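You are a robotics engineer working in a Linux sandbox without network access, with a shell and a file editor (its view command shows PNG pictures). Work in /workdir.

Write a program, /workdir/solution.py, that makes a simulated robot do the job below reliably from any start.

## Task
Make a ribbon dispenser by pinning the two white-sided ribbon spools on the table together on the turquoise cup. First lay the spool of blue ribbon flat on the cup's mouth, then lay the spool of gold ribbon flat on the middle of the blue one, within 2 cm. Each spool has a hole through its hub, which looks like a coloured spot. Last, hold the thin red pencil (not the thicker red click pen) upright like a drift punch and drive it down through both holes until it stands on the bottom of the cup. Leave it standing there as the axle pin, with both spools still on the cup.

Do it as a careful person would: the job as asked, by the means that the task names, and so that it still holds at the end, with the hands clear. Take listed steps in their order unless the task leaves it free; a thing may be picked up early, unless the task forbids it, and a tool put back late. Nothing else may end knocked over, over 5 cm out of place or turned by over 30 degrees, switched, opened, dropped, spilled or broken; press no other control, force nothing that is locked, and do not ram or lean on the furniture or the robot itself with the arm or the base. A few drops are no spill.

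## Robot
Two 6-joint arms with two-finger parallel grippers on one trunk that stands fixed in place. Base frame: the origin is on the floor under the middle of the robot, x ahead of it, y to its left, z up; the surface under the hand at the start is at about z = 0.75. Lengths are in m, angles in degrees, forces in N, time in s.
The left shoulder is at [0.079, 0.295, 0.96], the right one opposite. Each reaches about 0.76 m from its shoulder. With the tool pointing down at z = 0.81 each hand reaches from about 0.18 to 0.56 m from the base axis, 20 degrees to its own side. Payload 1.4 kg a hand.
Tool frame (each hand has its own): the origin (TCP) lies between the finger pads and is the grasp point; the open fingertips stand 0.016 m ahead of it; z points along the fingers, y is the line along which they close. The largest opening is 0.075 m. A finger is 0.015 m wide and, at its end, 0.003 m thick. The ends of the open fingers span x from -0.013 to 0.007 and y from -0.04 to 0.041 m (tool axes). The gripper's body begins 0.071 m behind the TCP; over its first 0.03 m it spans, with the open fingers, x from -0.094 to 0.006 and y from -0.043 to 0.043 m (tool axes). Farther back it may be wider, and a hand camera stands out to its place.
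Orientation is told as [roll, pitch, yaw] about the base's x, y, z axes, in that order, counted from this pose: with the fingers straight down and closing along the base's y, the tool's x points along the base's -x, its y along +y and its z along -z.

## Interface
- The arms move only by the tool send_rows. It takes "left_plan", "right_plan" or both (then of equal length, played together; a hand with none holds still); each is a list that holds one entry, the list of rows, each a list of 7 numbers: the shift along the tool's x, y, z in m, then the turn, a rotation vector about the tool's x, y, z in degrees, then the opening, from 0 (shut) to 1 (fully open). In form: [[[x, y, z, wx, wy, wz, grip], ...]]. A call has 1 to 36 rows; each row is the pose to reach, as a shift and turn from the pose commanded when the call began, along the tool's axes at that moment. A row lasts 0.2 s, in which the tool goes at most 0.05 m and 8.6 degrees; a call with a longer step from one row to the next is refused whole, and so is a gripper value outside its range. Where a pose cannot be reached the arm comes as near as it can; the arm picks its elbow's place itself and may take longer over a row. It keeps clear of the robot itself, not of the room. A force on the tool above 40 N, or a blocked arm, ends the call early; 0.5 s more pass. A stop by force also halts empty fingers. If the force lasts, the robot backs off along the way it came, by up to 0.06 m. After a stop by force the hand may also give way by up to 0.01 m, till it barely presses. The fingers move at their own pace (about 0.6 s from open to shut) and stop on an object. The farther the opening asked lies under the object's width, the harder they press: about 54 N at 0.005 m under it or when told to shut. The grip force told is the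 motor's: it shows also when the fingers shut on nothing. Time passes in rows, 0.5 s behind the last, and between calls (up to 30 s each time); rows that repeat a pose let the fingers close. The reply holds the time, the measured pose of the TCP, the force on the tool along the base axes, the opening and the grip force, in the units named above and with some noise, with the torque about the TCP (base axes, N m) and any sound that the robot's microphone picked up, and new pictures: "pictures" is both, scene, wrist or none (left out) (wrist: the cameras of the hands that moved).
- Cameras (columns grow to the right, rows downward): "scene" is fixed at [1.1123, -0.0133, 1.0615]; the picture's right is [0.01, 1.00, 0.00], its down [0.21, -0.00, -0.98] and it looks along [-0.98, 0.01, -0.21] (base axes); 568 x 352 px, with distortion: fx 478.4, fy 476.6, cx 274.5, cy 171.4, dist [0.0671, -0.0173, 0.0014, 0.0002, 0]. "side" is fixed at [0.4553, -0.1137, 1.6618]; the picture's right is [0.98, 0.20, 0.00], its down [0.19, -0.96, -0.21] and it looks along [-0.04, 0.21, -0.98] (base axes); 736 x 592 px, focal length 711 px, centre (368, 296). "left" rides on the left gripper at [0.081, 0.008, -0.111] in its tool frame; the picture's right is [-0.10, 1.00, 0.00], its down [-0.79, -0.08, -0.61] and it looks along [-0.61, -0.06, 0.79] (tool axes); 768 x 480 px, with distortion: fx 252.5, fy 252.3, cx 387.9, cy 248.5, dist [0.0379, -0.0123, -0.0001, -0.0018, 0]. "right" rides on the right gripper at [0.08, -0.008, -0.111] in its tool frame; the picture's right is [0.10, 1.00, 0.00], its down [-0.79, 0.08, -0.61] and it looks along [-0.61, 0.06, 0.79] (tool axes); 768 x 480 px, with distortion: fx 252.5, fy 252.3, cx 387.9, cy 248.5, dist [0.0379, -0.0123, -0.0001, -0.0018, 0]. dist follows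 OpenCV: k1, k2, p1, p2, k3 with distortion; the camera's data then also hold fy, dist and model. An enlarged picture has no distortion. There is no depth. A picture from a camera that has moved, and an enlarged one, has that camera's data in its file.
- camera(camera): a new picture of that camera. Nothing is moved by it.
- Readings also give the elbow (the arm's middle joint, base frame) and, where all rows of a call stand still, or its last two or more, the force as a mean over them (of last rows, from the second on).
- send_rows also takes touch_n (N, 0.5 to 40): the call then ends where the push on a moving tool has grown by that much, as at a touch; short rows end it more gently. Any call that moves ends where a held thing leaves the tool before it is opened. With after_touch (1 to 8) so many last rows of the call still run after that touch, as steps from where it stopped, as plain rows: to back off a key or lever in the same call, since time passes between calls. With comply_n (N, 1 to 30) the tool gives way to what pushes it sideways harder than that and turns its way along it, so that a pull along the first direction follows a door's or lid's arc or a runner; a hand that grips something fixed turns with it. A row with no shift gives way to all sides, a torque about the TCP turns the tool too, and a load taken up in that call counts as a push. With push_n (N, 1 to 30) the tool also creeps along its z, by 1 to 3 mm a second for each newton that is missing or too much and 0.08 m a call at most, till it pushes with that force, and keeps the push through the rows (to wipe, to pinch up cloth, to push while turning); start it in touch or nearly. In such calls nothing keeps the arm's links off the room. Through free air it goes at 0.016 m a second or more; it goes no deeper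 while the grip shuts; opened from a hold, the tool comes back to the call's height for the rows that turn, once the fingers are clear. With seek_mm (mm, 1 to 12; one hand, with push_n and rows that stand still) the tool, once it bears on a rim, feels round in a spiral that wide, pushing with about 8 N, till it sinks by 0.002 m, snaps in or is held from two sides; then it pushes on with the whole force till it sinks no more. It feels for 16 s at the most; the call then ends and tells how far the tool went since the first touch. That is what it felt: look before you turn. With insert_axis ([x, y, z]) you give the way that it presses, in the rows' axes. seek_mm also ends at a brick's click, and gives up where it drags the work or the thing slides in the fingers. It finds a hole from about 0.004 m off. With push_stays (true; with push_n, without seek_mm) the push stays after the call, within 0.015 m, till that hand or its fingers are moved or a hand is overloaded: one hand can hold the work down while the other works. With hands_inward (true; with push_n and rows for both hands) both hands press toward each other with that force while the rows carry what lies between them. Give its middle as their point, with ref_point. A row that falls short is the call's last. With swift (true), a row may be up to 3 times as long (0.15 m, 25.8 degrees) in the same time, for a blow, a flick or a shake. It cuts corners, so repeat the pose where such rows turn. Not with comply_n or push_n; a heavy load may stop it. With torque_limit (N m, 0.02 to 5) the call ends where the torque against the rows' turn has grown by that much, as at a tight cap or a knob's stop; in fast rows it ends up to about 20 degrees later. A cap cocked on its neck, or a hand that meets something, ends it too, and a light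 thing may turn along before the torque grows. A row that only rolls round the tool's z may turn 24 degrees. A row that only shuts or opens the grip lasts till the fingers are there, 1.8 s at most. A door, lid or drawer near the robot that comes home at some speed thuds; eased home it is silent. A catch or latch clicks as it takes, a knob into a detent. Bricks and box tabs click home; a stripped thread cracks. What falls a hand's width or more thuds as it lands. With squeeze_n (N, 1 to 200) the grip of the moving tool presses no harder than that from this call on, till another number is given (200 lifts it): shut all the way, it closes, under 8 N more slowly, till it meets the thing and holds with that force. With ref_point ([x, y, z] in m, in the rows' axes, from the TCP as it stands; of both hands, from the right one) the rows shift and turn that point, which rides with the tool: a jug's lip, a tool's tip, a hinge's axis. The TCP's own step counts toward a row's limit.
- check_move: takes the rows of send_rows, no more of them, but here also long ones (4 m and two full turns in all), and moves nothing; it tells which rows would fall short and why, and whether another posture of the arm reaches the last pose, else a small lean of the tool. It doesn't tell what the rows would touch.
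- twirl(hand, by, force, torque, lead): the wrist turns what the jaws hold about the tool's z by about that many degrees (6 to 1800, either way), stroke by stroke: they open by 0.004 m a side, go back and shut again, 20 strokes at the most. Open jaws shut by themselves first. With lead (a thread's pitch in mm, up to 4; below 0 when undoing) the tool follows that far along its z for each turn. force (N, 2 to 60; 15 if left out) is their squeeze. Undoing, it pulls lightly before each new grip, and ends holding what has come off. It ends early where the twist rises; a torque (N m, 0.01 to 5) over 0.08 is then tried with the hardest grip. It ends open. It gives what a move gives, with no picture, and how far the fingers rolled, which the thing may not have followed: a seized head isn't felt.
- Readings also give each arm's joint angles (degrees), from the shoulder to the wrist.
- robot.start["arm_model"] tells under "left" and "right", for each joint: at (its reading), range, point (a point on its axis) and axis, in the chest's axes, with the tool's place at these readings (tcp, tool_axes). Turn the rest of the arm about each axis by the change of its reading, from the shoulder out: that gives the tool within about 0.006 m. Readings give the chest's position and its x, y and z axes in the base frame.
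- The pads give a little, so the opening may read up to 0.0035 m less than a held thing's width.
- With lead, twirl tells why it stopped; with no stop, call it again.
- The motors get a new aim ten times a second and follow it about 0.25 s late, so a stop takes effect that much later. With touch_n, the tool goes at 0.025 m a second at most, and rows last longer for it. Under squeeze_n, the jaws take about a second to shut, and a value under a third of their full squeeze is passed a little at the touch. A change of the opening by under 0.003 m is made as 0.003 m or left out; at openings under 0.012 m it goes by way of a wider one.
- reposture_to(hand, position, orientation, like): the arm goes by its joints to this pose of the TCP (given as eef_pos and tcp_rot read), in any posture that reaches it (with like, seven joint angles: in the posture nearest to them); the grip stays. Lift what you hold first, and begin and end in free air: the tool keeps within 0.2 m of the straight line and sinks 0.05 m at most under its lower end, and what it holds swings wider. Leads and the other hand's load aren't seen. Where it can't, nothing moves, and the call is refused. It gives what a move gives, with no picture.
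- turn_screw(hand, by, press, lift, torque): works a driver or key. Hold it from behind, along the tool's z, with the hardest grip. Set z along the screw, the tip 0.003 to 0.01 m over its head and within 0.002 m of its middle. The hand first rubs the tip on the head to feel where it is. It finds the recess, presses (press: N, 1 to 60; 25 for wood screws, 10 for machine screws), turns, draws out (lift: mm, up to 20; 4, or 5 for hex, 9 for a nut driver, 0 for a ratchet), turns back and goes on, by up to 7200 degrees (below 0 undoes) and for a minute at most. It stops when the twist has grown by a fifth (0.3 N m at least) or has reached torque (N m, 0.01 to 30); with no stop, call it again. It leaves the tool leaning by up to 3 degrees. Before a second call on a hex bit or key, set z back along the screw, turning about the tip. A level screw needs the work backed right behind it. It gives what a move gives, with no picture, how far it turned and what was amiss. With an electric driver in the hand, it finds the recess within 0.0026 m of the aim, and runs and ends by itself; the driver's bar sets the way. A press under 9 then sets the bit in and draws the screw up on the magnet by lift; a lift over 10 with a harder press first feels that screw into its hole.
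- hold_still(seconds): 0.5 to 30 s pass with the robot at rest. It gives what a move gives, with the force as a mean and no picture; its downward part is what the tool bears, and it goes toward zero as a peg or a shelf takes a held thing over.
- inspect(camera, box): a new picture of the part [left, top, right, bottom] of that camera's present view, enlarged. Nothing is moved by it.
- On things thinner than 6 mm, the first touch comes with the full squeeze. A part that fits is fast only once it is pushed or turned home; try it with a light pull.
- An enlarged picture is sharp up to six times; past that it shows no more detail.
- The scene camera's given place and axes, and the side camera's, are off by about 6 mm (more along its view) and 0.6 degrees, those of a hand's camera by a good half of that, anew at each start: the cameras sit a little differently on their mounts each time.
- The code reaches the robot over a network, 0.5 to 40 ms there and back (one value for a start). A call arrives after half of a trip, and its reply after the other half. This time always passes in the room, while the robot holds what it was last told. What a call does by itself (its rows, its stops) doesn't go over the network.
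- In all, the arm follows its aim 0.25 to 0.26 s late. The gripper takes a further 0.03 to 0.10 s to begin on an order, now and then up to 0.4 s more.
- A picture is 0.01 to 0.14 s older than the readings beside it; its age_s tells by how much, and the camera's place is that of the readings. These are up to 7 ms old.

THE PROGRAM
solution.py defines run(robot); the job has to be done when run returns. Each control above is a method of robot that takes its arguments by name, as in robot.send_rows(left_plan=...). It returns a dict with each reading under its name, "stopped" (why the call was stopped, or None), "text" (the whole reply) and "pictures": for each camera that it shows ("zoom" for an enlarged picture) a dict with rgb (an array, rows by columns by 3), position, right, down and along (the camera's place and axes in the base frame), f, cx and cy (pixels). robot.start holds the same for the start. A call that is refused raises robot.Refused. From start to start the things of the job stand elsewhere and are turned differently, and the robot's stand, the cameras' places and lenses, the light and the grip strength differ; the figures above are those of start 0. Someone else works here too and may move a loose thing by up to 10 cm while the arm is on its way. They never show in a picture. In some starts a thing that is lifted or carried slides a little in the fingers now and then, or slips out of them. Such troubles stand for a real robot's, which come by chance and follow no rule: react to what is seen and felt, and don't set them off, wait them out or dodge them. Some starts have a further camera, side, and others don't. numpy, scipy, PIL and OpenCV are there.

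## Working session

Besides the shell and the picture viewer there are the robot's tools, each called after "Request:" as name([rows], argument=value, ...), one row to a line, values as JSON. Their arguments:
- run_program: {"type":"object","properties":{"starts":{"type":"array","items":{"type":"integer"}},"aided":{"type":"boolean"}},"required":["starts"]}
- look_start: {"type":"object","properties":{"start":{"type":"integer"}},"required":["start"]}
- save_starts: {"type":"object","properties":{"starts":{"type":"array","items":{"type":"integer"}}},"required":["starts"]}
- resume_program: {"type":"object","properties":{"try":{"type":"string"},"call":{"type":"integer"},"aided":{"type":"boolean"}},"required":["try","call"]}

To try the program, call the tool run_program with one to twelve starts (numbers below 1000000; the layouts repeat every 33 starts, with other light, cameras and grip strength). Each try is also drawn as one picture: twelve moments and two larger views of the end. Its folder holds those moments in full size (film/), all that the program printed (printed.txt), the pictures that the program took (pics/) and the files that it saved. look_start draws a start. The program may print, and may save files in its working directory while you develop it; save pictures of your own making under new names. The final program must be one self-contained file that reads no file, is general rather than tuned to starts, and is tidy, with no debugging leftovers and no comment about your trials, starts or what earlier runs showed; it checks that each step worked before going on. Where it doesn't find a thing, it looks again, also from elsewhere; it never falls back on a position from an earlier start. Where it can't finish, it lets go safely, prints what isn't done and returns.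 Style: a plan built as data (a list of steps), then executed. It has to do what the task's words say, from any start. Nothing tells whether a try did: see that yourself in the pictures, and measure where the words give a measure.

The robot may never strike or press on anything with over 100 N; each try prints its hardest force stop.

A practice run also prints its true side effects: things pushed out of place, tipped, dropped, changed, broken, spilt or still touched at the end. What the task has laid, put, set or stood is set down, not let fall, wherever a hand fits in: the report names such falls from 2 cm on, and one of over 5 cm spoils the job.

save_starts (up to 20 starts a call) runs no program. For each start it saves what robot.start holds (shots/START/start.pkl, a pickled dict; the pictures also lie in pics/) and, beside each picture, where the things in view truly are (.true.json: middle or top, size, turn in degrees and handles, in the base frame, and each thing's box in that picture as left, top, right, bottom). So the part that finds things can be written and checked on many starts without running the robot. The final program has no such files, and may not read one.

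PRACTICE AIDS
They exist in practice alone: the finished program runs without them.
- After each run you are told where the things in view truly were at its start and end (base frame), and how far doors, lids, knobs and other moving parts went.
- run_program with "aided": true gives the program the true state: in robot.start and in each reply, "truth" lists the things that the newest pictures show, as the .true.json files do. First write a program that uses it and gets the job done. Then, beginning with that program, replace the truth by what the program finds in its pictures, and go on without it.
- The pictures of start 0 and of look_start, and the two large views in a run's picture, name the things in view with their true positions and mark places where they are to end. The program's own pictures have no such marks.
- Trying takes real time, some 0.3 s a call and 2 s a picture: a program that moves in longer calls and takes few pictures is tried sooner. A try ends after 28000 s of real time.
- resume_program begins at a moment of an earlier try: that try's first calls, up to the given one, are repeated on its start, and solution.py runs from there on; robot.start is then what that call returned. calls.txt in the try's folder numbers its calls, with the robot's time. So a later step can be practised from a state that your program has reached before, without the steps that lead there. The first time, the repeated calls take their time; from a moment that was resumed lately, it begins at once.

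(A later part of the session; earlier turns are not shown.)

```bash
cd /workdir && cat src/c_find.py src/d_hand.py
```

```text
# ---------------------------------------------------------------- finding things

# `at` is the middle of the top, or the pencil's eraser end; `axis` points up, or toward the pencil's tip.
Thing = namedtuple('Thing', 'at axis quality', defaults=[1.])
# A turned body: edge rings and wall ends as (depth, radius), and flat rings that block the view as (depth, in, out).
Body = namedtuple('Body', 'rings wall covers')
GOOD_FIT = .62


def spool_body(ribbon):
    low = SPOOL_H - FLANGE
    rings = [(0, SPOOL_R), (FLANGE, SPOOL_R), (low, ribbon), (low, SPOOL_R), (SPOOL_H, SPOOL_R),
             (0, HUB_R), (FLANGE, HUB_R)]
    covers = [(0, HUB_R, SPOOL_R), (FLANGE, HUB_R, SPOOL_R), (low, 0, SPOOL_R)]
    covers += [(depth, 0, ribbon) for depth in np.linspace(2 * FLANGE, low - FLANGE, 8)]
    return Body(rings, [(FLANGE, ribbon), (low, ribbon)], covers)


def cup_body():
    covers = [(share * CUP_H, 0, CUP_R + share * (CUP_FOOT_R - CUP_R)) for share in np.linspace(.02, .98, 25)]
    wall = [(0, CUP_R), (CUP_H, CUP_FOOT_R)]
    return Body(wall + [(0, CUP_R - CUP_WALL)], wall, covers)


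BODIES = {'blue': spool_body(RIBBON_R['blue']), 'gold': spool_body(RIBBON_R['gold']), 'cup': cup_body()}


def outline(name, thing):
    """Points whose convex hull is the thing."""
    frame = frame_about(thing.axis)
    if name == 'pencil':
        rings = [ring(0, PENCIL_R, 6), ring(PENCIL_LENGTH * UP, PENCIL_R, 6)]
    else:
        rings = [ring(-depth * UP, radius) for depth, radius in BODIES[name].rings]
    return thing.at + np.concatenate(rings) @ frame.T


def body_edges(body, top, axis, eye):
    """Points on those edges of a body that can be seen from the eye, and the edges' directions there."""
    frame = frame_about(axis)
    eye = (eye - top) @ frame
    points, tangents = [], []
    for depth, radius in body.rings:
        angles = np.linspace(0, 360, int(1800 * radius) + 16, endpoint=False)
        points.append(radius * along(angles) - depth * UP)
        tangents.append(along(angles + 90))
    (high, high_radius), (low, low_radius) = body.wall
    grazing = (high_radius - (eye[2] + high) * (low_radius - high_radius) / (low - high)) / np.hypot(*eye[:2])
    for sense in (-1, 1) if grazing < 1 else ():
        out = along(heading_of(eye) + sense * np.degrees(np.arccos(grazing)))
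        side = np.linspace(high_radius * out - high * UP, low_radius * out - low * UP, int(600 * (low - high)))
        points.append(side)
        tangents.append(unit(np.gradient(side, axis=0)))
    points, tangents = np.concatenate(points), np.concatenate(tangents)
    depth, inner, outer = np.array(body.covers).T
    share = (-depth - points[:, 2:]) / (eye[2] - points[:, 2:] + 1e-9)
    crossing = np.linalg.norm(points[:, None, :2] + share[..., None] * (eye - points)[:, None, :2], axis=2)
    seen = ~((share > 1e-4) & (share < 1) & (crossing > inner) & (crossing < outer - 5e-5)).any(1)
    return top + points[seen] @ frame.T, tangents[seen] @ frame.T


def fit_body(view, body, guess, aside=.005, deep=.005, tilt=2.):
    """Refine a spool's or cup's pose; the guess may be off by so much across and along the line of sight."""
    top, axis = guess.at, guess.axis
    for share in (1, .3):
        motions = np.zeros((5, 6))
        motions[:3, :3] = (frame_about(unit(top - view.origin)) * [aside, aside, deep]).T
        motions[3:, 3:] = frame_about(axis).T[:2] * tilt
        shift, turn, agreeing = align(view, *body_edges(body, top, axis, view.origin), top, share * motions)
        top, axis = top + shift, turn @ axis
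    return Thing(top, axis, agreeing.mean())


def hub_spots(view):
    """Blue or gold ovals in white surroundings, as (colour, middle pixel, outline pixels)."""
    spots, colour, darkest = [], view.rgb + 4, view.rgb.min(2)
    for level in (20, 30, 42, 55, 70, 90, 110, 135, 155, 175, 195):
        for contour in cv2.findContours(np.uint8(darkest < level), cv2.RETR_LIST, cv2.CHAIN_APPROX_NONE)[0]:
            moments = cv2.moments(contour) if 10 < len(contour) < 500 else {'m00': 0}
            area = moments['m00']
            if area < 10:
                continue
            middle = np.array([moments['m10'], moments['m01']]) / area
            sizes, axes = np.linalg.eigh([[moments['mu20'], moments['mu11']], [moments['mu11'], moments['mu02']]])
            radii = 2 * np.sqrt(np.maximum(sizes, 0) / area)
            if area < .96 * np.pi * radii.prod() or radii[0] < .15 * radii[1]:
                continue
            oval = (ring(0, 1)[:, :2] * (radii + .5)) @ axes.T
            core = np.median(sample(colour, middle + .5 * oval), 0)
            face = sample(colour, middle + np.concatenate([size * oval for size in (1.6, 2, 2.4)]))
            white = np.median(face, 0)
            shade = np.log(face / white)
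            even = np.mean((np.ptp(shade, axis=1) < .15) & (np.abs(shade.mean(1)) < .4))
            if even < .6 or white.min() < 45 or np.ptp(np.log(white)) > .45:
                continue
            red, green, blue = np.log(core / white)
            is_blue = blue - red > .1 and red < -.15 and green - red < .8 * (blue - red)
            is_gold = green - blue > .2 and red - green < .3 and red > -1.1
            if is_blue or is_gold:
                off_middle = abs(np.log(2 * level / (core.min() + white.min())))
                spots.append((off_middle, 'blue' if is_blue else 'gold', middle, middle + oval))
    spots = [spot[1:] for spot in sorted(spots, key=lambda spot: spot[0])]
    return [spot for i, spot in enumerate(spots) if all(np.linalg.norm(spot[1] - s[1]) > 4 for s in spots[:i])]


def find_spools(view):
    found = {}
    for name, middle, oval in hub_spots(view):
        ray = view.rays(middle)
        distance = HUB_R / np.arccos(view.rays(oval) @ ray).max()
        if distance < .8:
            spool = fit_body(view, BODIES[name], Thing(view.origin + distance * ray, UP), .0015, .06 * distance, 3)
            if spool.quality > (found[name].quality if name in found else .5) and within_work(spool.at):
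                found[name] = spool
    return found


def within_work(point):
    return np.all((point > WORK_LOW - .03) & (point < WORK_HIGH + .03))


def table_grid(spacing, height=TABLE_Z):
    xs, ys = (np.arange(low, high, spacing) for low, high in zip(WORK_LOW[:2], WORK_HIGH[:2]))
    return np.stack(np.broadcast_arrays(xs[:, None], ys, height), -1)


def mat_colour(view):
    """The colour of the pale mat that the things stand on."""
    pixels = view.pixels(table_grid(.01).reshape(-1, 3))
    colours = sample(view.rgb, pixels[view.shows(pixels)]) + 4 if view.shows(pixels).any() else np.full((1, 3), 128.)
    pale = colours[colours.min(1) >= .8 * min(np.quantile(colours.min(1), .8), 200)]
    return np.median(pale[pale.max(1) <= max(245, np.quantile(pale.max(1), .2))], 0)


def find_cup(view):
    """The cup: a plain turquoise body, fitted from where its shape best covers that colour."""
    red, green, blue = np.moveaxis(np.log((view.rgb + 4) / mat_colour(view)), -1, 0)
    turquoise = np.float32((green - red > np.where(green < -.5, .03, .1)) & (np.abs(blue - green + .05) < .25))
    pattern = np.abs(green - cv2.blur(green, (7, 7)))
    spots = table_grid(.008).reshape(-1, 3)
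    pixels = view.pixels(spots + CUP_H / 2 * UP)
    spots = spots[view.shows(pixels) & (sample(turquoise, pixels) > .5)]
    if not len(spots):
        return {}

    def covering(levels, margin):
        points = [ring(share * CUP_H * UP, CUP_FOOT_R + share * (CUP_R - CUP_FOOT_R) + margin, 12) for share in levels]
        return sample(turquoise, view.pixels(spots[:, None] + np.concatenate(points))).mean(1)

    score = covering([.1, .4, .7, .95], -.004) - .5 * covering([-.15, .5, 1.15], .025)
    for _ in range(3):
        best = score.argmax()
        if score[best] < .35:
            break
        score[np.linalg.norm(spots - spots[best], axis=1) < .06] = 0
        cup = fit_body(view, BODIES['cup'], Thing(spots[best] + CUP_H * UP, UP), .005, .012, 2.5)
        inside = cv2.erode(view.covered_by(outline('cup', cup)) & view.usable, np.ones((5, 5), np.uint8)) > 0
        if (cup.quality > .58 and view.shows(view.pixels(outline('cup', cup))).mean() > .5 and inside.any()
                and np.quantile(pattern[inside], .7) < .055 and np.median((green - red)[inside]) > .11):
            return {'cup': cup}
    return {}


def red_stripes(view, plane, shortest=.03):
    """Thin straight red stripes on a plane, given as a grid of points 1 mm apart: (end, end, width) of each."""
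    pixels = view.pixels(plane)
    red, green, blue = np.moveaxis(np.log(sample(view.rgb, pixels) + 8), -1, 0)
    redness = np.float32(np.maximum(red - green - np.abs(green - blue), 0) * view.shows(pixels))
    ridge = cv2.morphologyEx(redness, cv2.MORPH_TOPHAT, np.ones((21, 21), np.uint8))
    strong = (ridge > .16) & (ridge > .4 * cv2.dilate(ridge, np.ones((13, 13), np.uint8)))
    _, labels, stats, _ = cv2.connectedComponentsWithStats(cv2.dilate(np.uint8(strong), np.ones((3, 3), np.uint8)))
    stripes = []
    for label in 1 + np.flatnonzero(stats[1:, cv2.CC_STAT_AREA] > 5000 * shortest):
        member = (labels == label) & strong
        points = plane[member]
        line = cv2.fitLine(np.float32(points * 1000), cv2.DIST_HUBER, 0, .01, .01)[:, 0]
        direction, middle = np.float64(line[:3]), line[3:] / 1000.
        run = (points - middle) @ direction
        low, high = np.quantile(run, [.005, .995])
        stray = np.linalg.norm(points - middle - run[:, None] * direction, axis=1)
        if high - low > shortest and np.quantile(stray, .9) < .007 and np.median(ridge[member]) > .25:
            stripes.append((middle + low * direction, middle + high * direction, 1e-6 * len(points) / (high - low)))
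    return stripes


def find_pencil(view):
    """The lying pencil: a thin red shaft of the right length, with a grey ferrule at one end and wood at the other."""
    for first, second, width in red_stripes(view, table_grid(.001, TABLE_Z + PENCIL_R)):
        length, axis, middle = np.linalg.norm(second - first), unit(second - first), (first + second) / 2
        slant = np.linalg.norm(np.cross(unit(middle - view.origin), axis)) / abs(unit(middle - view.origin)[2])
        if abs(length / PENCIL_PAINT - 1) > .12 or not .004 < width < (.008 + 1.2 / view.scale(middle)) * slant:
            continue
        beyond = np.linspace(.003, .008, 6)[:, None] * axis
        ends = np.log(np.median(sample(view.rgb, view.pixels(np.array([first - beyond, second + beyond]))), 1) + 8)
        warmer = (ends[1, 0] - ends[1, 2]) - (ends[0, 0] - ends[0, 2])
        if abs(warmer) > .15:
            axis = axis * np.sign(warmer)
            return {'pencil': Thing(middle - (PENCIL_PAINT / 2 + PENCIL_CAP) * axis, axis)}
    return {}


def plane_grid(origin, first, first_range, second, second_range):
    firsts, seconds = np.arange(*first_range, .001), np.arange(*second_range, .001)
    return origin + firsts[:, None, None] * first + seconds[:, None] * second


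def refine_pencil(view, pencil):
    """The lying pencil from a close view that may show only part of its shaft; None if it is not about there."""
    plane = plane_grid(pencil.at, pencil.axis, (-.02, .19), np.cross(UP, pencil.axis), (-.03, .03))
    for ends in red_stripes(view, plane):
        first, second = sorted(ends[:2], key=lambda end: end @ pencil.axis)
        axis = unit(second - first)
        if angle_between(axis, pencil.axis) < 12:
            run = (pencil.at - first) @ axis
            return Thing(first + axis * (-PENCIL_CAP if abs(run + PENCIL_CAP) < .012 else run), axis)
    return None


def upright_shaft(view, hub, shortest):
    """The lower and upper end of the red shaft over a hub, on the upright plane there that faces the camera."""
    plane = plane_grid(hub, unit(np.cross(UP, hub - view.origin)), (-.05, .05), UP, (-.015, .16))
    shafts = [sorted(ends[:2], key=lambda end: end[2]) for ends in red_stripes(view, plane, shortest)]
    shafts = [(low, high) for low, high in shafts if angle_between(high - low, UP) < 30]
    return max(shafts, key=lambda ends: ends[1][2] - ends[0][2] - level_distance(ends[0], hub), default=None)


def find_standing_pencil(view, hub):
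    shaft = upright_shaft(view, hub, .01)
    if shaft is None or np.linalg.norm(shaft[0] - hub) > .02:
        return {}
    return {'pencil': Thing(shaft[1] + PENCIL_CAP * UP, -UP)}


# ---------------------------------------------------------------- one hand

class Setback(Exception):
    """A step did not work out; the table has to be looked at again."""


class Replan(Exception):
    """Things are not as a move was planned for, and nothing has been touched yet."""


def finger_outline(opening):
    """Points along the edges of the two fingers, in the tool frame."""
    edges = [[(.006, 0, -.06), (.006, 0, .016), (-.005, 0, .016), (-.02, 0, 0), (-.034, 0, -.0235), (-.094, 0, -.06)],
             [(.006, .003, .016), (.006, .007, -.0105), (.006, .022, -.046), (.006, .03, -.06), (-.044, .03, -.065),
              (-.094, .012, -.065)]]
    finger = np.concatenate([polyline(edge, .014) for edge in edges]) + [0, opening / 2, 0]
    return np.array([finger, finger * [1, -1, 1]])


def hand_balls(opening, load):
    """Balls (x, y, z, radius) in the tool frame: those that have to come close to the table, and the others."""
    def balls(points, radius):
        return np.c_[points, np.full(len(points), radius)]

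    low = [balls(finger, .002) for finger in finger_outline(opening)]
    if load and load.name == 'pencil':
        low.append(balls(load.held.at + np.linspace(0, PENCIL_LENGTH, 12)[:, None] * load.held.axis, PENCIL_R))
    elif load:
        middles = ring(-SPOOL_H / 2 * UP, SPOOL_R - .012, 10) @ frame_about(load.held.axis).T
        low.append(balls(load.held.at + middles, .014))
    rail = polyline([(-.08, .03, -.086), (-.008, .03, -.086), (-.008, -.03, -.086), (-.08, -.03, -.086)], .02)
    others = [balls(rail, .019), balls(polyline([(-.044, 0, -.11), (-.044, 0, -.166)], .03), .034),
              balls(polyline([(0, 0, -.125), (.07, 0, -.12)], .02), .008),
              balls([(.087, -.008, -.119), (.087, .008, -.119)], .018)]
    return np.concatenate(low), np.concatenate(others)


class Hand:
    """Moves one arm against its joint friction and takes pictures with its camera."""

    FRICTION = np.array([.2, .6, .55, .3, .3, .35])
    NOT_WORTH_MOVING = np.array([.05, .08, .1, .13, .15, .25])

    def __init__(self, robot, side):
        self.robot, self.side = robot, side
        self.reply = robot.start
        self.offset = np.zeros(6)
        self.aim = self.read_joints()
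        self.sag, self.friction = np.zeros(6), self.FRICTION
        self.opening = FULL_OPENING
        self.load = None
        self.way_out = []
        position, axes = self.read_pose()
        origin, camera_axes = picture_pose(robot.start['pictures'][side])
        self.stated_mount = self.mount = (axes.T @ (origin - position), axes.T @ camera_axes)
        self.mount_quality = .5
        self.check_mount(robot.start['pictures'][side])

    def read_pose(self):
        return (np.array(self.reply[self.side + '_eef_pos']),
                rot('xyz', self.reply[self.side + '_tcp_rot']) @ FINGERS_DOWN)

    def read_joints(self):
        return inverse(self.side, *self.read_pose())

    def pose(self, q=None):
        return forward(self.side, (self.read_joints() if q is None else q) + self.offset)

    def solve(self, position, axes):
        return inverse(self.side, position, axes) - self.offset

    def gap(self):
        return self.reply[self.side + '_finger_gap']

    def balls(self, q, opening, load):
        """Centres and radii of balls that cover the hand, its load and the forearm, and which of them are low."""
        low, others = hand_balls(opening, load)
        local = np.r_[low, others]
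        elbow, pitch, wrist, axes = arm_joints(self.side, q + self.offset)
        centres = wrist[..., None, :] + (local[:, :3] + WRIST_TO_TCP) @ np.swapaxes(axes, -1, -2)
        arm = np.concatenate([np.linspace(wrist, pitch, 3, axis=-2), np.linspace(pitch, elbow, 6, axis=-2)], -2)
        radii = np.r_[local[:, 3], np.full(9, .042)]
        return np.concatenate([centres, arm], -2), radii, np.arange(len(radii)) < len(low)

    def between(self, start, goal, step):
        """Joint angles from start to goal, no more than a row apart."""
        positions, axes = forward(self.side, np.linspace(start, goal, 9))
        shift = np.linalg.norm(np.diff(positions, axis=0), axis=1).max()
        turn = np.linalg.norm(rotvec(axes[1:] @ axes[:-1].transpose(0, 2, 1)), axis=1).max()
        count = int(8 * max(shift / step, turn / min(7.5, 300 * step))) + 1
        return np.linspace(start, goal, count + 1)[1:]

    def send(self, waypoints, step=.03, **options):
        """Command a path of joint angles."""
        path = np.concatenate([self.between(a, b, step) for a, b in zip([self.aim, *waypoints], waypoints)])
        for first in range(0, len(path), 36):
            part = path[first:first + 36]
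            origin, frame = forward(self.side, self.aim)
            positions, axes = forward(self.side, part)
            rows = np.c_[(positions - origin) @ frame, rotvec(frame.T @ axes),
                         np.full(len(part), self.opening / FULL_OPENING)]
            self.reply = self.robot.send_rows(**{self.side + '_plan': [rows.tolist()]}, **options)
            self.aim = part[-1]
            if self.reply['stopped'] or 'out of reach' in self.reply['text']:
                self.aim = self.read_joints() + self.sag
                raise Setback(self.reply['stopped'] or f'the {self.side} hand fell short')

    def follow(self, waypoints, step=.03, in_free_air=True):
        """Move through waypoints, leading each joint by the lag that it has shown."""
        start = self.read_joints()
        path, lead = [], self.aim - start
        for a, b in zip([start, *waypoints], waypoints):
            sense = np.sign(b - a) * (np.abs(b - a) > self.NOT_WORTH_MOVING)
            lead = self.sag + sense * self.friction
            path += [a + lead + .1 * (b - a), b + lead]
        rest = path[-1:] * (3 if step > .015 else 1)
        self.send(np.clip(path + rest, JOINT_LOW, JOINT_HIGH), step)
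        if in_free_air:
            now = self.read_joints()
            if np.linalg.norm(self.pose(now)[0] - self.pose(waypoints[-1])[0]) > .03:
                raise Setback(f'the {self.side} hand is held back')
            stuck = (len(waypoints) == 1) & (np.abs(now - start) < .05)
            short = np.abs(sense) * np.where(stuck, .2 * sense, np.clip(waypoints[-1] - now, -.6, .6))
            self.sag = self.sag + .3 * short
            self.friction = np.clip(self.friction + .3 * sense * short, .2 * self.FRICTION, 2.5 * self.FRICTION)

    def straight(self, position, axes):
        """Waypoints along the straight line to a near pose."""
        start = self.pose()[0]
        count = int(np.linalg.norm(position - start) / .035) + 1
        waypoints = self.solve(np.linspace(start, position, count + 1)[1:], np.tile(axes, (count, 1, 1)))
        if joint_room(waypoints).min() < 0:
            raise Setback(f'the {self.side} hand cannot reach there')
        return list(waypoints)

    def settle(self, position, axes, within=.001, step=.01, tries=5):
        """Go straight to a near pose and correct until the readings agree with it."""
        for _ in range(tries):
            self.follow(self.straight(position, axes), step)
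            reached, reached_axes = self.pose()
            if max(np.linalg.norm(reached - position), np.linalg.norm(rotvec(axes.T @ reached_axes)) / 600) < within:
                break

    def back_off(self):
        """Follow the way out of the last close work, as far as the joints allow."""
        while self.way_out:
            position, axes = self.way_out.pop(0)
            places = np.linspace(self.pose()[0], position, 9)[1:]
            reachable = np.logical_and.accumulate(joint_room(self.solve(places, np.tile(axes, (8, 1, 1)))) > .5)
            if reachable.any():
                self.settle(places[reachable][-1], axes, within=.004, tries=2)

    def nudge(self, position, axes):
        """Go to a near pose where the hand may touch something; returns how far above it the hand stayed."""
        self.follow(self.straight(position, axes), .005, in_free_air=False)
        return self.pose()[0][2] - position[2]

    def touch_down(self, position, axes, beyond=.01):
        """Come down onto something expected at a pose, until it bears the hand; returns whether it was felt."""
        self.settle(position + .005 * UP, axes, .0015)
        return any(self.nudge(position - depth * UP, axes) > .0022 for depth in np.arange(0, beyond, .002))

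    def grip(self, opening, **options):
        self.opening = opening
        self.send([self.aim] * 7, **options)

    def camera_pose(self, q=None):
        position, axes = self.pose(q)
        return position + axes @ self.mount[0], axes @ self.mount[1]

    def take(self, around=None):
        """A picture, enlarged about some points if given, and the joint readings that go with it."""
        if around is None:
            picture = self.robot.camera(camera=self.side)['pictures'][self.side]
        else:
            lens = View(self.robot.start['pictures'][self.side], self.camera_pose())
            picture = self.robot.inspect(camera=self.side, box=box_around(lens, around))['pictures']['zoom']
        origin, axes = picture_pose(picture)
        axes = axes @ self.stated_mount[1].T
        return picture, inverse(self.side, origin - axes @ self.stated_mount[0], axes)

    def view(self, around=None):
        """What the camera shows beside the gripper, and the joint readings that go with it."""
        picture, q = self.take(around)
        if around is None and self.opening == FULL_OPENING:
            self.check_mount(picture)
        view, (position, axes) = View(picture, self.camera_pose(q)), self.pose(q)
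        rail = np.array([(x, y, -.066) for x in (-.4, .006) for y in (-.07, .07)])
        for part in [*finger_outline(self.gap() - .003), rail]:
            view.hide(position + part @ axes.T)
        return view, q

    def check_mount(self, picture):
        quality, mount = find_mount(picture, self.stated_mount)
        if quality > self.mount_quality:
            self.mount_quality, self.mount = quality, mount

    def in_world(self, thing):
        position, axes = self.pose()
        return Thing(position + axes @ thing.at, axes @ thing.axis, thing.quality)

    def in_tool(self, thing):
        position, axes = self.pose()
        return Thing((thing.at - position) @ axes, thing.axis @ axes, thing.quality)
```

```bash
cd /workdir && cat src/e_table.py src/f_plan.py
```

```text
# ---------------------------------------------------------------- what is known about the table

# A spool or the cup standing at a known height, in a hand camera's frame; `mark` stays while it is not moved.
Sighting = namedtuple('Sighting', 'side q mark at axis height coarseness')
LEVELS = {'cup': TABLE_Z + np.array([CUP_H]),
          'blue': TABLE_Z + np.array([SPOOL_H, CUP_H + SPOOL_H]),
          'gold': TABLE_Z + np.array([SPOOL_H, CUP_H + 2 * SPOOL_H])}
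JOINT_DOUBT = np.array([.7, .7, .7, 2.5, 3, 3])
VOXEL, LOW_CLUTTER = .01, .075


def distance_to(name, thing, points):
    """Distance from points to the pencil, or to the upright column that holds a spool or the cup."""
    if name == 'pencil':
        run = np.clip((points - thing.at) @ thing.axis, 0, PENCIL_LENGTH)
        return np.linalg.norm(points - thing.at - run[..., None] * thing.axis, axis=-1) - PENCIL_R
    middle = thing.at - SPOOL_H / 2 * thing.axis
    beside = level_distance(points, middle) - SPOOL_R
    above = points[..., 2] - outline(name, thing)[:, 2].max()
    return np.hypot(np.maximum(beside, 0), np.maximum(above, 0)) + np.minimum(np.maximum(beside, above), 0)


def piled_with(things, name):
    """The names of the others in the same pile as a spool or the cup."""
    return [other for other in LEVELS if other != name and other in things and name in things and name in LEVELS
            and level_distance(things[other].at, things[name].at) < 1.6 * SPOOL_R
            and abs(things[other].at[2] - things[name].at[2]) > .008]


def under(things, name):
    return [other for other in piled_with(things, name) if things[other].at[2] < things[name].at[2]]


def nearest_level(name, thing):
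    return LEVELS[name][np.abs(LEVELS[name] - thing.at[2]).argmin()]


def on_level(name, thing, eye):
    """From afar a thing's usual height tells its distance better than its size in the picture does."""
    sight = thing.at - eye
    stretch = (nearest_level(name, thing) - thing.at[2]) / sight[2]
    is_far = np.linalg.norm(sight) > .33
    return thing._replace(at=thing.at + stretch * sight) if is_far and abs(stretch) < .1 else thing


def blobs(mask):
    count, labels = cv2.connectedComponents(mask)
    return [labels == label for label in range(1, count)]


def filled(blob):
    """A blob filled up to its convex outline."""
    return cv2.fillConvexPoly(np.zeros(blob.shape, np.uint8), cv2.convexHull(cv2.findNonZero(np.uint8(blob))), 1)


class Table:
    """Where the things and the clutter are, and the sightings that calibrate the arms."""

    def __init__(self, hands):
        self.hands = hands
        self.things = {}
        self.sightings = []
        self.times_moved, self.failed_grips = Counter(), Counter()
        self.voxels = np.stack([table_grid(VOXEL, height) for height in np.arange(TABLE_Z, 1.02, VOXEL)], 2)
        self.to_clutter = np.ones(self.voxels.shape[:3])
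        self.mat = np.zeros(self.voxels.shape[:2], np.uint8)

    def forget(self, name):
        self.things.pop(name, None)
        self.times_moved[name] += 1

    def update(self, found):
        """Take in where things were seen; the unseen rest of a pile goes along with what is still on or under it."""
        for name, thing in found.items():
            for other in set(piled_with(self.things, name)) - set(found):
                shift = thing.at - self.things[name].at
                if abs(shift[2]) < .02:
                    self.things[other] = self.things[other]._replace(at=self.things[other].at + shift)
            self.things[name] = thing

    def slack(self, hand):
        """A factor on all tolerances while an arm is barely calibrated."""
        return 1 if sum(sighting.side == hand.side for sighting in self.sightings) >= 4 else 3

    def in_order(self, hand, name, thing):
        """Whether a spool or the cup was seen upright and at one of its usual heights."""
        return (abs(nearest_level(name, thing) - thing.at[2]) < .012 * self.slack(hand)
                and angle_between(thing.axis, UP) < 4 * self.slack(hand))

    def note(self, hand, q, view, found):
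        """Take in spools and cups seen by a hand's camera, and calibrate the arms with them."""
        local = {name: thing._replace(at=(thing.at - view.origin) @ view.axes, axis=thing.axis @ view.axes)
                 for name, thing in found.items()}
        sightings = []
        for name, thing in found.items():
            if name in self.things and level_distance(thing.at, self.things[name].at) > .025 * self.slack(hand):
                for moved in [name, *piled_with(self.things, name)]:
                    self.times_moved[moved] += 1
            if self.in_order(hand, name, thing) and thing.quality > GOOD_FIT:
                sightings.append(Sighting(hand.side, q, (name, self.times_moved[name]), local[name].at,
                                          local[name].axis, nearest_level(name, thing), 1 / view.scale(thing.at)))
        self.sightings += sightings
        self.calibrate()
        view.origin, view.axes = hand.camera_pose(q)
        self.update({name: on_level(name, thing._replace(at=view.origin + view.axes @ thing.at,
                                                         axis=view.axes @ thing.axis), view.origin)
                     for name, thing in local.items()})

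    def calibrate(self):
        """Find the joint offsets with which all sightings stand upright, at their height and in one place.

        The offsets change with the posture, so the sightings from near an arm's latest one count most.
        """
        if not self.sightings:
            return
        sides, q, marks, at, axis, height, coarseness = zip(*self.sightings)
        latest = dict(zip(sides, q))
        away = np.linalg.norm(np.subtract(q, [latest[side] for side in sides]), axis=1)
        q, at, axis, height, coarseness = map(np.array, (q, at, axis, height, coarseness))
        same = np.array([[a == b for a in marks] for b in marks])
        doubt = np.linalg.norm([np.full(len(q), .001), 2.5 * coarseness, .00006 * away], axis=0)[:, None]
        sharing = same / doubt.T ** 2
        sharing /= sharing.sum(1, keepdims=True)

        def misses(offsets):
            tops, ups = np.zeros_like(at), np.zeros_like(at)
            for hand, offset in zip(self.hands, offsets.reshape(-1, 6)):
                own = np.array(sides) == hand.side
                if own.any():
                    positions, axes = forward(hand.side, q[own] + offset)
                    tops[own] = positions + turned(axes, hand.mount[0] + at[own] @ hand.mount[1].T)
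                    ups[own] = turned(axes, axis[own] @ hand.mount[1].T)
            places = np.c_[sharing @ tops[:, :2], height]
            return np.r_[((tops - places) / doubt).ravel(), (np.degrees(ups[:, :2]) / (300 * doubt)).ravel(),
                         (offsets.reshape(-1, 6) / JOINT_DOUBT).ravel()]

        start = np.concatenate([hand.offset for hand in self.hands])
        offsets = least_squares(misses, start, loss='soft_l1', f_scale=1.5, xtol=1e-3).x
        for hand, offset in zip(self.hands, offsets.reshape(-1, 6)):
            hand.offset = offset

    def map_clutter(self, views):
        """Map the pale mat, and as clutter whatever looks neither like it nor like the table from most sides.

        Each view comes with how far off its camera may be.
        """
        free, taken = np.zeros((2, *self.voxels.shape[:3]), int)
        pale = np.zeros(self.mat.shape)
        for view, doubt in views:
            red, green, blue = np.moveaxis(np.log((view.rgb + 4) / mat_colour(view)), -1, 0)
            like_mat = (green > -.65) & (np.abs(red - blue) < .22)
            like_wood = (red > -1.1) & (red - blue > .3)
            if 'cup' in self.things:
                view.hide(outline('cup', self.things['cup']) + ring(0, doubt, 6)[:, None])
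            odd = np.uint8(~like_mat & ~like_wood) & view.usable
            _, labels, stats, _ = cv2.connectedComponentsWithStats(odd)
            odd &= stats[labels, cv2.CC_STAT_AREA] > 150
            pixels, margin = view.pixels(self.voxels), doubt * view.scale(self.voxels)
            to_odd, to_hidden = (sample(cv2.distanceTransform(mask, cv2.DIST_L2, 3), pixels)
                                 for mask in (1 - odd, view.usable))
            free += np.minimum(to_odd, to_hidden) > margin
            taken += view.shows(pixels) & (to_odd <= margin)
            pale += view.shows(pixels[:, :, 0]) * (sample(np.float32(like_mat), pixels[:, :, 0]) - .5)
        patches = blobs(cv2.morphologyEx(np.uint8(pale > .7), cv2.MORPH_OPEN, np.ones((3, 3), np.uint8)))
        self.mat = filled(max(patches, key=np.sum)) if patches else self.mat
        solid = (taken >= 3) & (4 * free <= taken)
        solid[:self.mat.any(1).argmax() + 2] = False
        layers = np.arange(solid.shape[2])
        heights = (layers * (solid & (np.cumsum(~solid & (layers > 2), 2) < 3))).max(2)
        for blob in blobs(np.uint8(heights * VOXEL > LOW_CLUTTER)):
            if blob.sum() > 25:
                block = (filled(blob)[..., None] > 0) & (layers <= np.quantile(heights[blob], .8))
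                self.to_clutter = np.minimum(self.to_clutter, (distance_transform_edt(~block) - .5) * VOXEL)

    def on_mat(self, points):
        cells = np.moveaxis((points - self.voxels[0, 0, 0])[..., :2] / VOXEL, -1, 0)
        return map_coordinates(self.mat, cells, order=0) > 0

    def room_at(self, points, ignore=()):
        """Distance from points to the nearest clutter or thing."""
        cells = np.moveaxis((points - self.voxels[0, 0, 0]) / VOXEL, -1, 0)
        room = map_coordinates(self.to_clutter, cells, order=1, mode='nearest')
        room += np.linalg.norm(points - np.clip(points, self.voxels[0, 0, 0], self.voxels[-1, -1, -1]), axis=-1)
        for name, thing in self.things.items():
            if name not in ignore:
                room = np.minimum(room, distance_to(name, thing, points))
        return room

    def shown(self, view, name, thing):
        """The share of its edges that a view should show of a spool or the cup at this place."""
        points = body_edges(BODIES[name], thing.at, thing.axis, view.origin)[0][::4]
        in_front = self.room_at(np.linspace(points, view.origin, 30)[1:], [name, *piled_with(self.things, name)]) < 0
        return np.mean(view.shows(view.pixels(points)) & ~in_front.any(0))

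    def clearance(self, hand, q, opening, load=None, ignore=(), near_table=False):
        """How far a hand at these joint angles, with its load, stays from everything but the other arm."""
        centres, radii, low = hand.balls(q, opening, load)
        height = centres[..., 2] - TABLE_Z + .05 * (low & near_table)
        to_beam = np.maximum(centres[..., 0] - BEAM_FRONT, centres[..., 2] - BEAM_TOP)
        return (np.min([self.room_at(centres, ignore), height, to_beam], 0) - radii).min(-1)

    def between_arms(self, hand, q, others_q=None):
        """How far a hand at these joint angles stays from the other arm, as that stands or at given joint angles."""
        other, = (each for each in self.hands if each is not hand)
        theirs, their_radii, _ = other.balls(other.read_joints() if others_q is None else others_q, other.gap(),
                                             other.load)
        centres, radii, _ = hand.balls(q, hand.gap(), hand.load)
        apart = np.linalg.norm(centres[..., ::2, None, :] - theirs[::2], axis=-1)
        return (apart - radii[::2, None] - their_radii[::2]).min((-1, -2))


# ---------------------------------------------------------------- choosing grips, spots and paths

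# A way to hold a thing: the hand's lean, its heading counted from the thing's direction, the thing in the tool frame,
# the opening on the way there, and the poses that have to be free around it, as (back, up) from it.
Grip = namedtuple('Grip', 'name lean turn held opening approach cost')
# A hand takes a thing heading one way and brings it to a spot (None: where it belongs), heading another.
Move = namedtuple('Move', 'score hand grip take_direction spot put_direction slack', defaults=[0.])

DIRECTIONS = np.arange(-180., 180, 10)
FROM_BEHIND = [(0, 0), (.02, 0), (.04, 0), (.045, .05), (.06, .12), (0, .035)]
FROM_ABOVE = [(0, 0), (0, .03), (.02, .07), (.06, .13)]
DRIVING_DOWN = [(0, 0), (.03, 0), (.07, 0), (0, .08), (0, .165)]
# Where no grip keeps the usual distances, they are lessened by these.
SLACKS = (0, .004, .012)
PENCIL_OPENING = .028
PENCIL_IN_CUP = TABLE_Z + CUP_FLOOR + PENCIL_LENGTH


def fingertip_depth(lean):
    return .016 * np.cos(np.radians(lean)) + .0055 * abs(np.sin(np.radians(lean)))


def in_leaning_tool(lean, at, axis):
    return Thing(at @ leaning(0, lean), axis @ leaning(0, lean))


def spool_grips(name):
    """Fingers on both sides of the rim, their tips a little above the spool's underside."""
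    return [Grip(name, lean, 0, in_leaning_tool(lean, [.0045, 0, SPOOL_H - .0035 - fingertip_depth(lean)], UP),
                 FULL_OPENING, FROM_BEHIND, abs(lean - 32) / 50 + .3 * (lean > 45))
            for lean in (20, 26, 32, 38, 44, 50)]


def dragging_grips(name):
    """Shut fingertips dipped into the hub; or pressed on the face short of it, which takes the spool only part way."""
    ways = [(lean, .002 + lean / 9000, abs(lean - 20) / 100) for lean in (0, 10, 20, 30, 40, 48, 55)] + [(57, .03, 1)]
    return [Grip(name, lean, 0, in_leaning_tool(lean, [ahead, 0, .006 - fingertip_depth(lean)], UP), 0, FROM_ABOVE, cost)
            for lean, ahead, cost in ways]


def pencil_grip(lean, from_eraser, turn=0):
    """Fingertips on the table astride the shaft; with no turn the tip points to the camera's side."""
    to_tip = -along(turn)
    eraser = (PENCIL_R - fingertip_depth(lean)) * UP - from_eraser * to_tip
    return Grip('pencil', lean, turn, in_leaning_tool(lean, eraser, to_tip), PENCIL_OPENING, FROM_ABOVE,
                abs(lean - 8) / 60)


DRIVING_GRIPS = [pencil_grip(lean, .022) for lean in (-8, 0, 8, 14)]
SHIFTING_GRIPS = [pencil_grip(lean, place, turn) for lean in (-30, -15, 0, 15, 30, 42)
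                  for place in (.086, .06, .115, .035, .142) for turn in (0, 180)]


def direction_of(pencil):
    return heading_of(-pencil.axis)


def hand_pose(grip, at, direction, upright=False):
    """The tool's pose when the thing in this grip is at a place."""
    axes = leaning(direction + grip.turn, grip.lean + 90 * upright)
    return at - turned(axes, grip.held.at), axes


def rate(table, hand, grip, at, directions, ignore, upright=False, slack=0.):
    """Scores for working at places in directions: room in the joints and about the hand; -inf where impossible."""
    approach = DRIVING_DOWN if upright else grip.approach
    positions, axes = hand_pose(grip, at[..., None, :], directions, upright)
    ahead = along(directions + grip.turn)
    q = np.array([hand.solve(positions - back * ahead + up * UP, axes) for back, up in approach])
    room = joint_room(q).min(0)
    scores, reachable = np.full(room.shape, -np.inf), room > max(5 - 800 * slack, 1.5)
    if reachable.any():
        clear = table.clearance(hand, q[:, reachable], grip.opening, None, (grip.name, *ignore), True).min(0)
        needed, wanted = (.004, .012) if upright else (.006, .025)
        scores[reachable] = np.where(clear > needed - slack, np.minimum(clear / wanted, 1), -np.inf)
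        scores[reachable] += .6 * np.minimum(room[reachable] / 20, 1) + room[reachable] / 600 - grip.cost
    return scores


def options(table, grips, at, directions, ignore, slack, upright=False):
    """The hands and grips that can work at a place, as {(hand, index of the grip): (score, best direction)}."""
    found = {}
    for hand in table.hands:
        for index, grip in enumerate(grips):
            scores = rate(table, hand, grip, at, directions, ignore, upright, slack)
            if np.isfinite(scores.max()):
                distrust = .3 * table.failed_grips[hand, grip.name, grip.lean, grip.turn]
                found[hand, index] = scores.max() - distrust, directions[scores.argmax()]
    return found


def free_spots(table, name):
    """Places on the mat for a thing's `at`, and in which directions it has room to lie there."""
    spots = table_grid(.03, TABLE_Z + (PENCIL_R if name == 'pencil' else SPOOL_H)).reshape(-1, 3)
    spots = spots[table.on_mat(spots)]
    if name == 'pencil':
        covered = np.linspace(0, -.9 * PENCIL_LENGTH, 7)[:, None] * along(DIRECTIONS)[:, None]
    else:
        covered = np.tile(ring(-SPOOL_H / 2 * UP, SPOOL_R, 8), (len(DIRECTIONS), 1, 1))
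    covered = spots[:, None, None] + covered
    free = table.on_mat(covered).all(2) & (table.room_at(covered, [name]).min(2) > .025)
    return spots[free.any(1)], free[free.any(1)]


def spot_scores(table, hand, grip, spots, free):
    scores = np.full(free.shape, -np.inf)
    for index in np.flatnonzero(free.any(0)):
        scores[free[:, index], index] = rate(table, hand, grip, spots[free[:, index]], DIRECTIONS[[index]], ())[:, 0]
    return scores


def weakest(*scores):
    """The score of a chain of tasks: mostly that of its weakest."""
    scores = np.array(np.broadcast_arrays(*scores))
    return .6 * scores.min(0) + .4 * scores.mean(0)


def best_of(found, count):
    """The best few options of each hand."""
    ranked = sorted(found, key=lambda key: -found[key][0])
    return [key for index, key in enumerate(ranked) if sum(other[0] is key[0] for other in ranked[:index]) < count]


def relay_moves(table, name, takes, grips, onward_options):
    """Moves to a free spot from which one of the onward (score, hand, grip) can carry on; any spot if there is none."""
    thing, is_pencil = table.things[name], name == 'pencil'
    spots, free = free_spots(table, name)
    onward = np.where(free & (not onward_options), 1.6, -np.inf)
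    for score, hand, grip in onward_options:
        scores = weakest(spot_scores(table, hand, grip, spots, free), score)
        onward = np.maximum(onward, scores if is_pencil else scores.max(1, keepdims=True))
    effort = level_distance(spots, thing.at)[:, None] / 2
    effort = effort + is_pencil * np.abs((DIRECTIONS - direction_of(thing) + 180) % 360 - 180) / 900
    for hand, index in best_of(takes, 2) if len(spots) else ():
        take_score, take_direction = takes[hand, index]
        put_scores = spot_scores(table, hand, grips[index], spots, free & np.isfinite(onward))
        scores = np.minimum(weakest(take_score, put_scores, onward), onward) - effort - .25
        spot, direction = np.unravel_index(scores.argmax(), scores.shape)
        yield Move(scores.max(), hand, grips[index], take_direction, spots[spot], DIRECTIONS[direction])


def dragging_moves(table, name, slack):
    """Moves that slide a spool straight over the mat to a spot where it can be gripped."""
    at, grips = table.things[name].at, dragging_grips(name)
    spots, free = free_spots(table, name)
    ways = np.linspace(at, spots, 6)
    room = table.room_at(ways - SPOOL_H / 2 * UP, [name])
    near = (level_distance(spots, at) < .16) & (room >= np.minimum(room[0] - .001, SPOOL_R + .008)).all(0)
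    spots, free, ways = spots[near], free[near], ways[:, near]
    takes = options(table, grips, at, DIRECTIONS, (), slack) if near.any() else {}
    onward = takes and np.max([spot_scores(table, hand, grip, spots, free)
                               for hand in table.hands for grip in spool_grips(name)[::2]], (0, 2))
    for hand, index in best_of(takes, 5):
        take_score, direction = takes[hand, index]
        on_the_way = rate(table, hand, grips[index], ways, np.array([direction]), (), slack=slack).min(0)[:, 0]
        scores = weakest(take_score, on_the_way, onward) - 2 * level_distance(spots, at) - .3
        yield Move(scores.max(), hand, grips[index], direction, spots[scores.argmax()], direction)


def choose_move(table, name, goal, supports):
    """The best way to bring a thing to its goal, or else to a spot from which that can be done.

    Without a goal the thing is only put out of the way.
    """
    thing, is_pencil = table.things[name], name == 'pencil'
    directions = np.array([direction_of(thing)]) if is_pencil else DIRECTIONS
    grips, shifting = (DRIVING_GRIPS, SHIFTING_GRIPS) if is_pencil else [spool_grips(name)] * 2
    beneath = under(table.things, name)
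    for slack in SLACKS:
        puts = {} if goal is None else options(table, grips, goal, DIRECTIONS, supports, slack, is_pencil)
        takes = options(table, grips, thing.at, directions, beneath, slack)
        moves = [Move(weakest(takes[key][0], puts[key][0]), key[0], grips[key[1]], takes[key][1], None, puts[key][1])
                 for key in takes if key in puts]
        if (puts or goal is None) and max((move.score for move in moves), default=0) < 1:
            onward = [(puts[hand, index][0], hand, grips[index]) for hand, index in best_of(puts, 2)]
            takes = options(table, shifting, thing.at, directions, beneath, slack)
            moves += relay_moves(table, name, takes, shifting, onward)
        if (puts or goal is None) and not is_pencil and not beneath and not takes:
            moves += dragging_moves(table, name, slack)
        moves = [move for move in moves if np.isfinite(move.score)]
        if moves:
            return max(moves, key=lambda move: move.score)._replace(slack=slack)
    raise Setback(f'no hand has room to move the {name}')


def lifted(table, hand, height, ignore):
    """A pose above the hand's present one, bearing away from whatever stands close to the hand or its load."""
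    position, axes = hand.pose()
    goals = position + height * UP + np.r_[[0 * UP], ring(0, .025, 8)]
    q = hand.solve(np.linspace(position, goals, 4)[1:], axes)
    reachable = (joint_room(q) > 1).all(0)
    clear = np.zeros(len(goals)) - 1
    if reachable.any():
        clear[reachable] = np.minimum(table.clearance(hand, q[:, reachable], hand.gap(), hand.load, ignore, True),
                                      .018).mean(0)
    return goals[np.argmax(clear > clear.max() - .001)], axes


def travel(table, hand, position, axes, step=.02):
    """Go to a pose by the shortest of some paths that keeps clear of everything and crosses above the cup's height."""
    start, goal = hand.read_joints(), hand.solve(position, axes)
    if joint_room(goal) < 0:
        raise Setback(f'the {hand.side} hand cannot reach there')

    def raised(q, height, inward):
        at, turn = hand.pose(q)
        at = at + max(height - at[2], 0) * UP - inward * along(q[0])
        return [q for q in [hand.solve(at, turn)] if joint_room(q) > 1]

    paths = [[goal]]
    for height in (.85, .88, .91, .94, .98, 1.02, 1.08):
        for inward in (0, .07):
            up, down = raised(start, height, inward), raised(goal, height, inward)
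            paths += [up + [goal], down + [goal], up + down + [goal]]

    def cost(path):
        q = np.concatenate([np.linspace(a, b, 9) for a, b in zip([start, *path], path)])
        clear = np.minimum(table.clearance(hand, q, hand.gap(), hand.load), table.between_arms(hand, q) - .01)
        crowding = max(min(.03, clear[0], clear[-1]) - clear.min() - .002, 0)
        steps = np.diff(hand.pose(q)[0], axis=0)
        centres, radii, _ = hand.balls(q[1:], hand.gap(), hand.load)
        dip = np.maximum(TABLE_Z + CUP_H + .015 - (centres[..., 2] - radii).min(1), 0)
        length = np.linalg.norm(steps, axis=1).sum() + 100 * dip @ np.linalg.norm(steps[:, :2], axis=1)
        blocked = clear.min() < min(0, clear[0], clear[-1]) - .004
        return np.inf if blocked else length + .02 * len(path) + 40 * crowding

    costs = [cost(path) for path in paths]
    if np.isinf(min(costs)):
        raise Setback(f'no clear way for the {hand.side} hand')
    hand.follow(paths[np.argmin(costs)], step)
```

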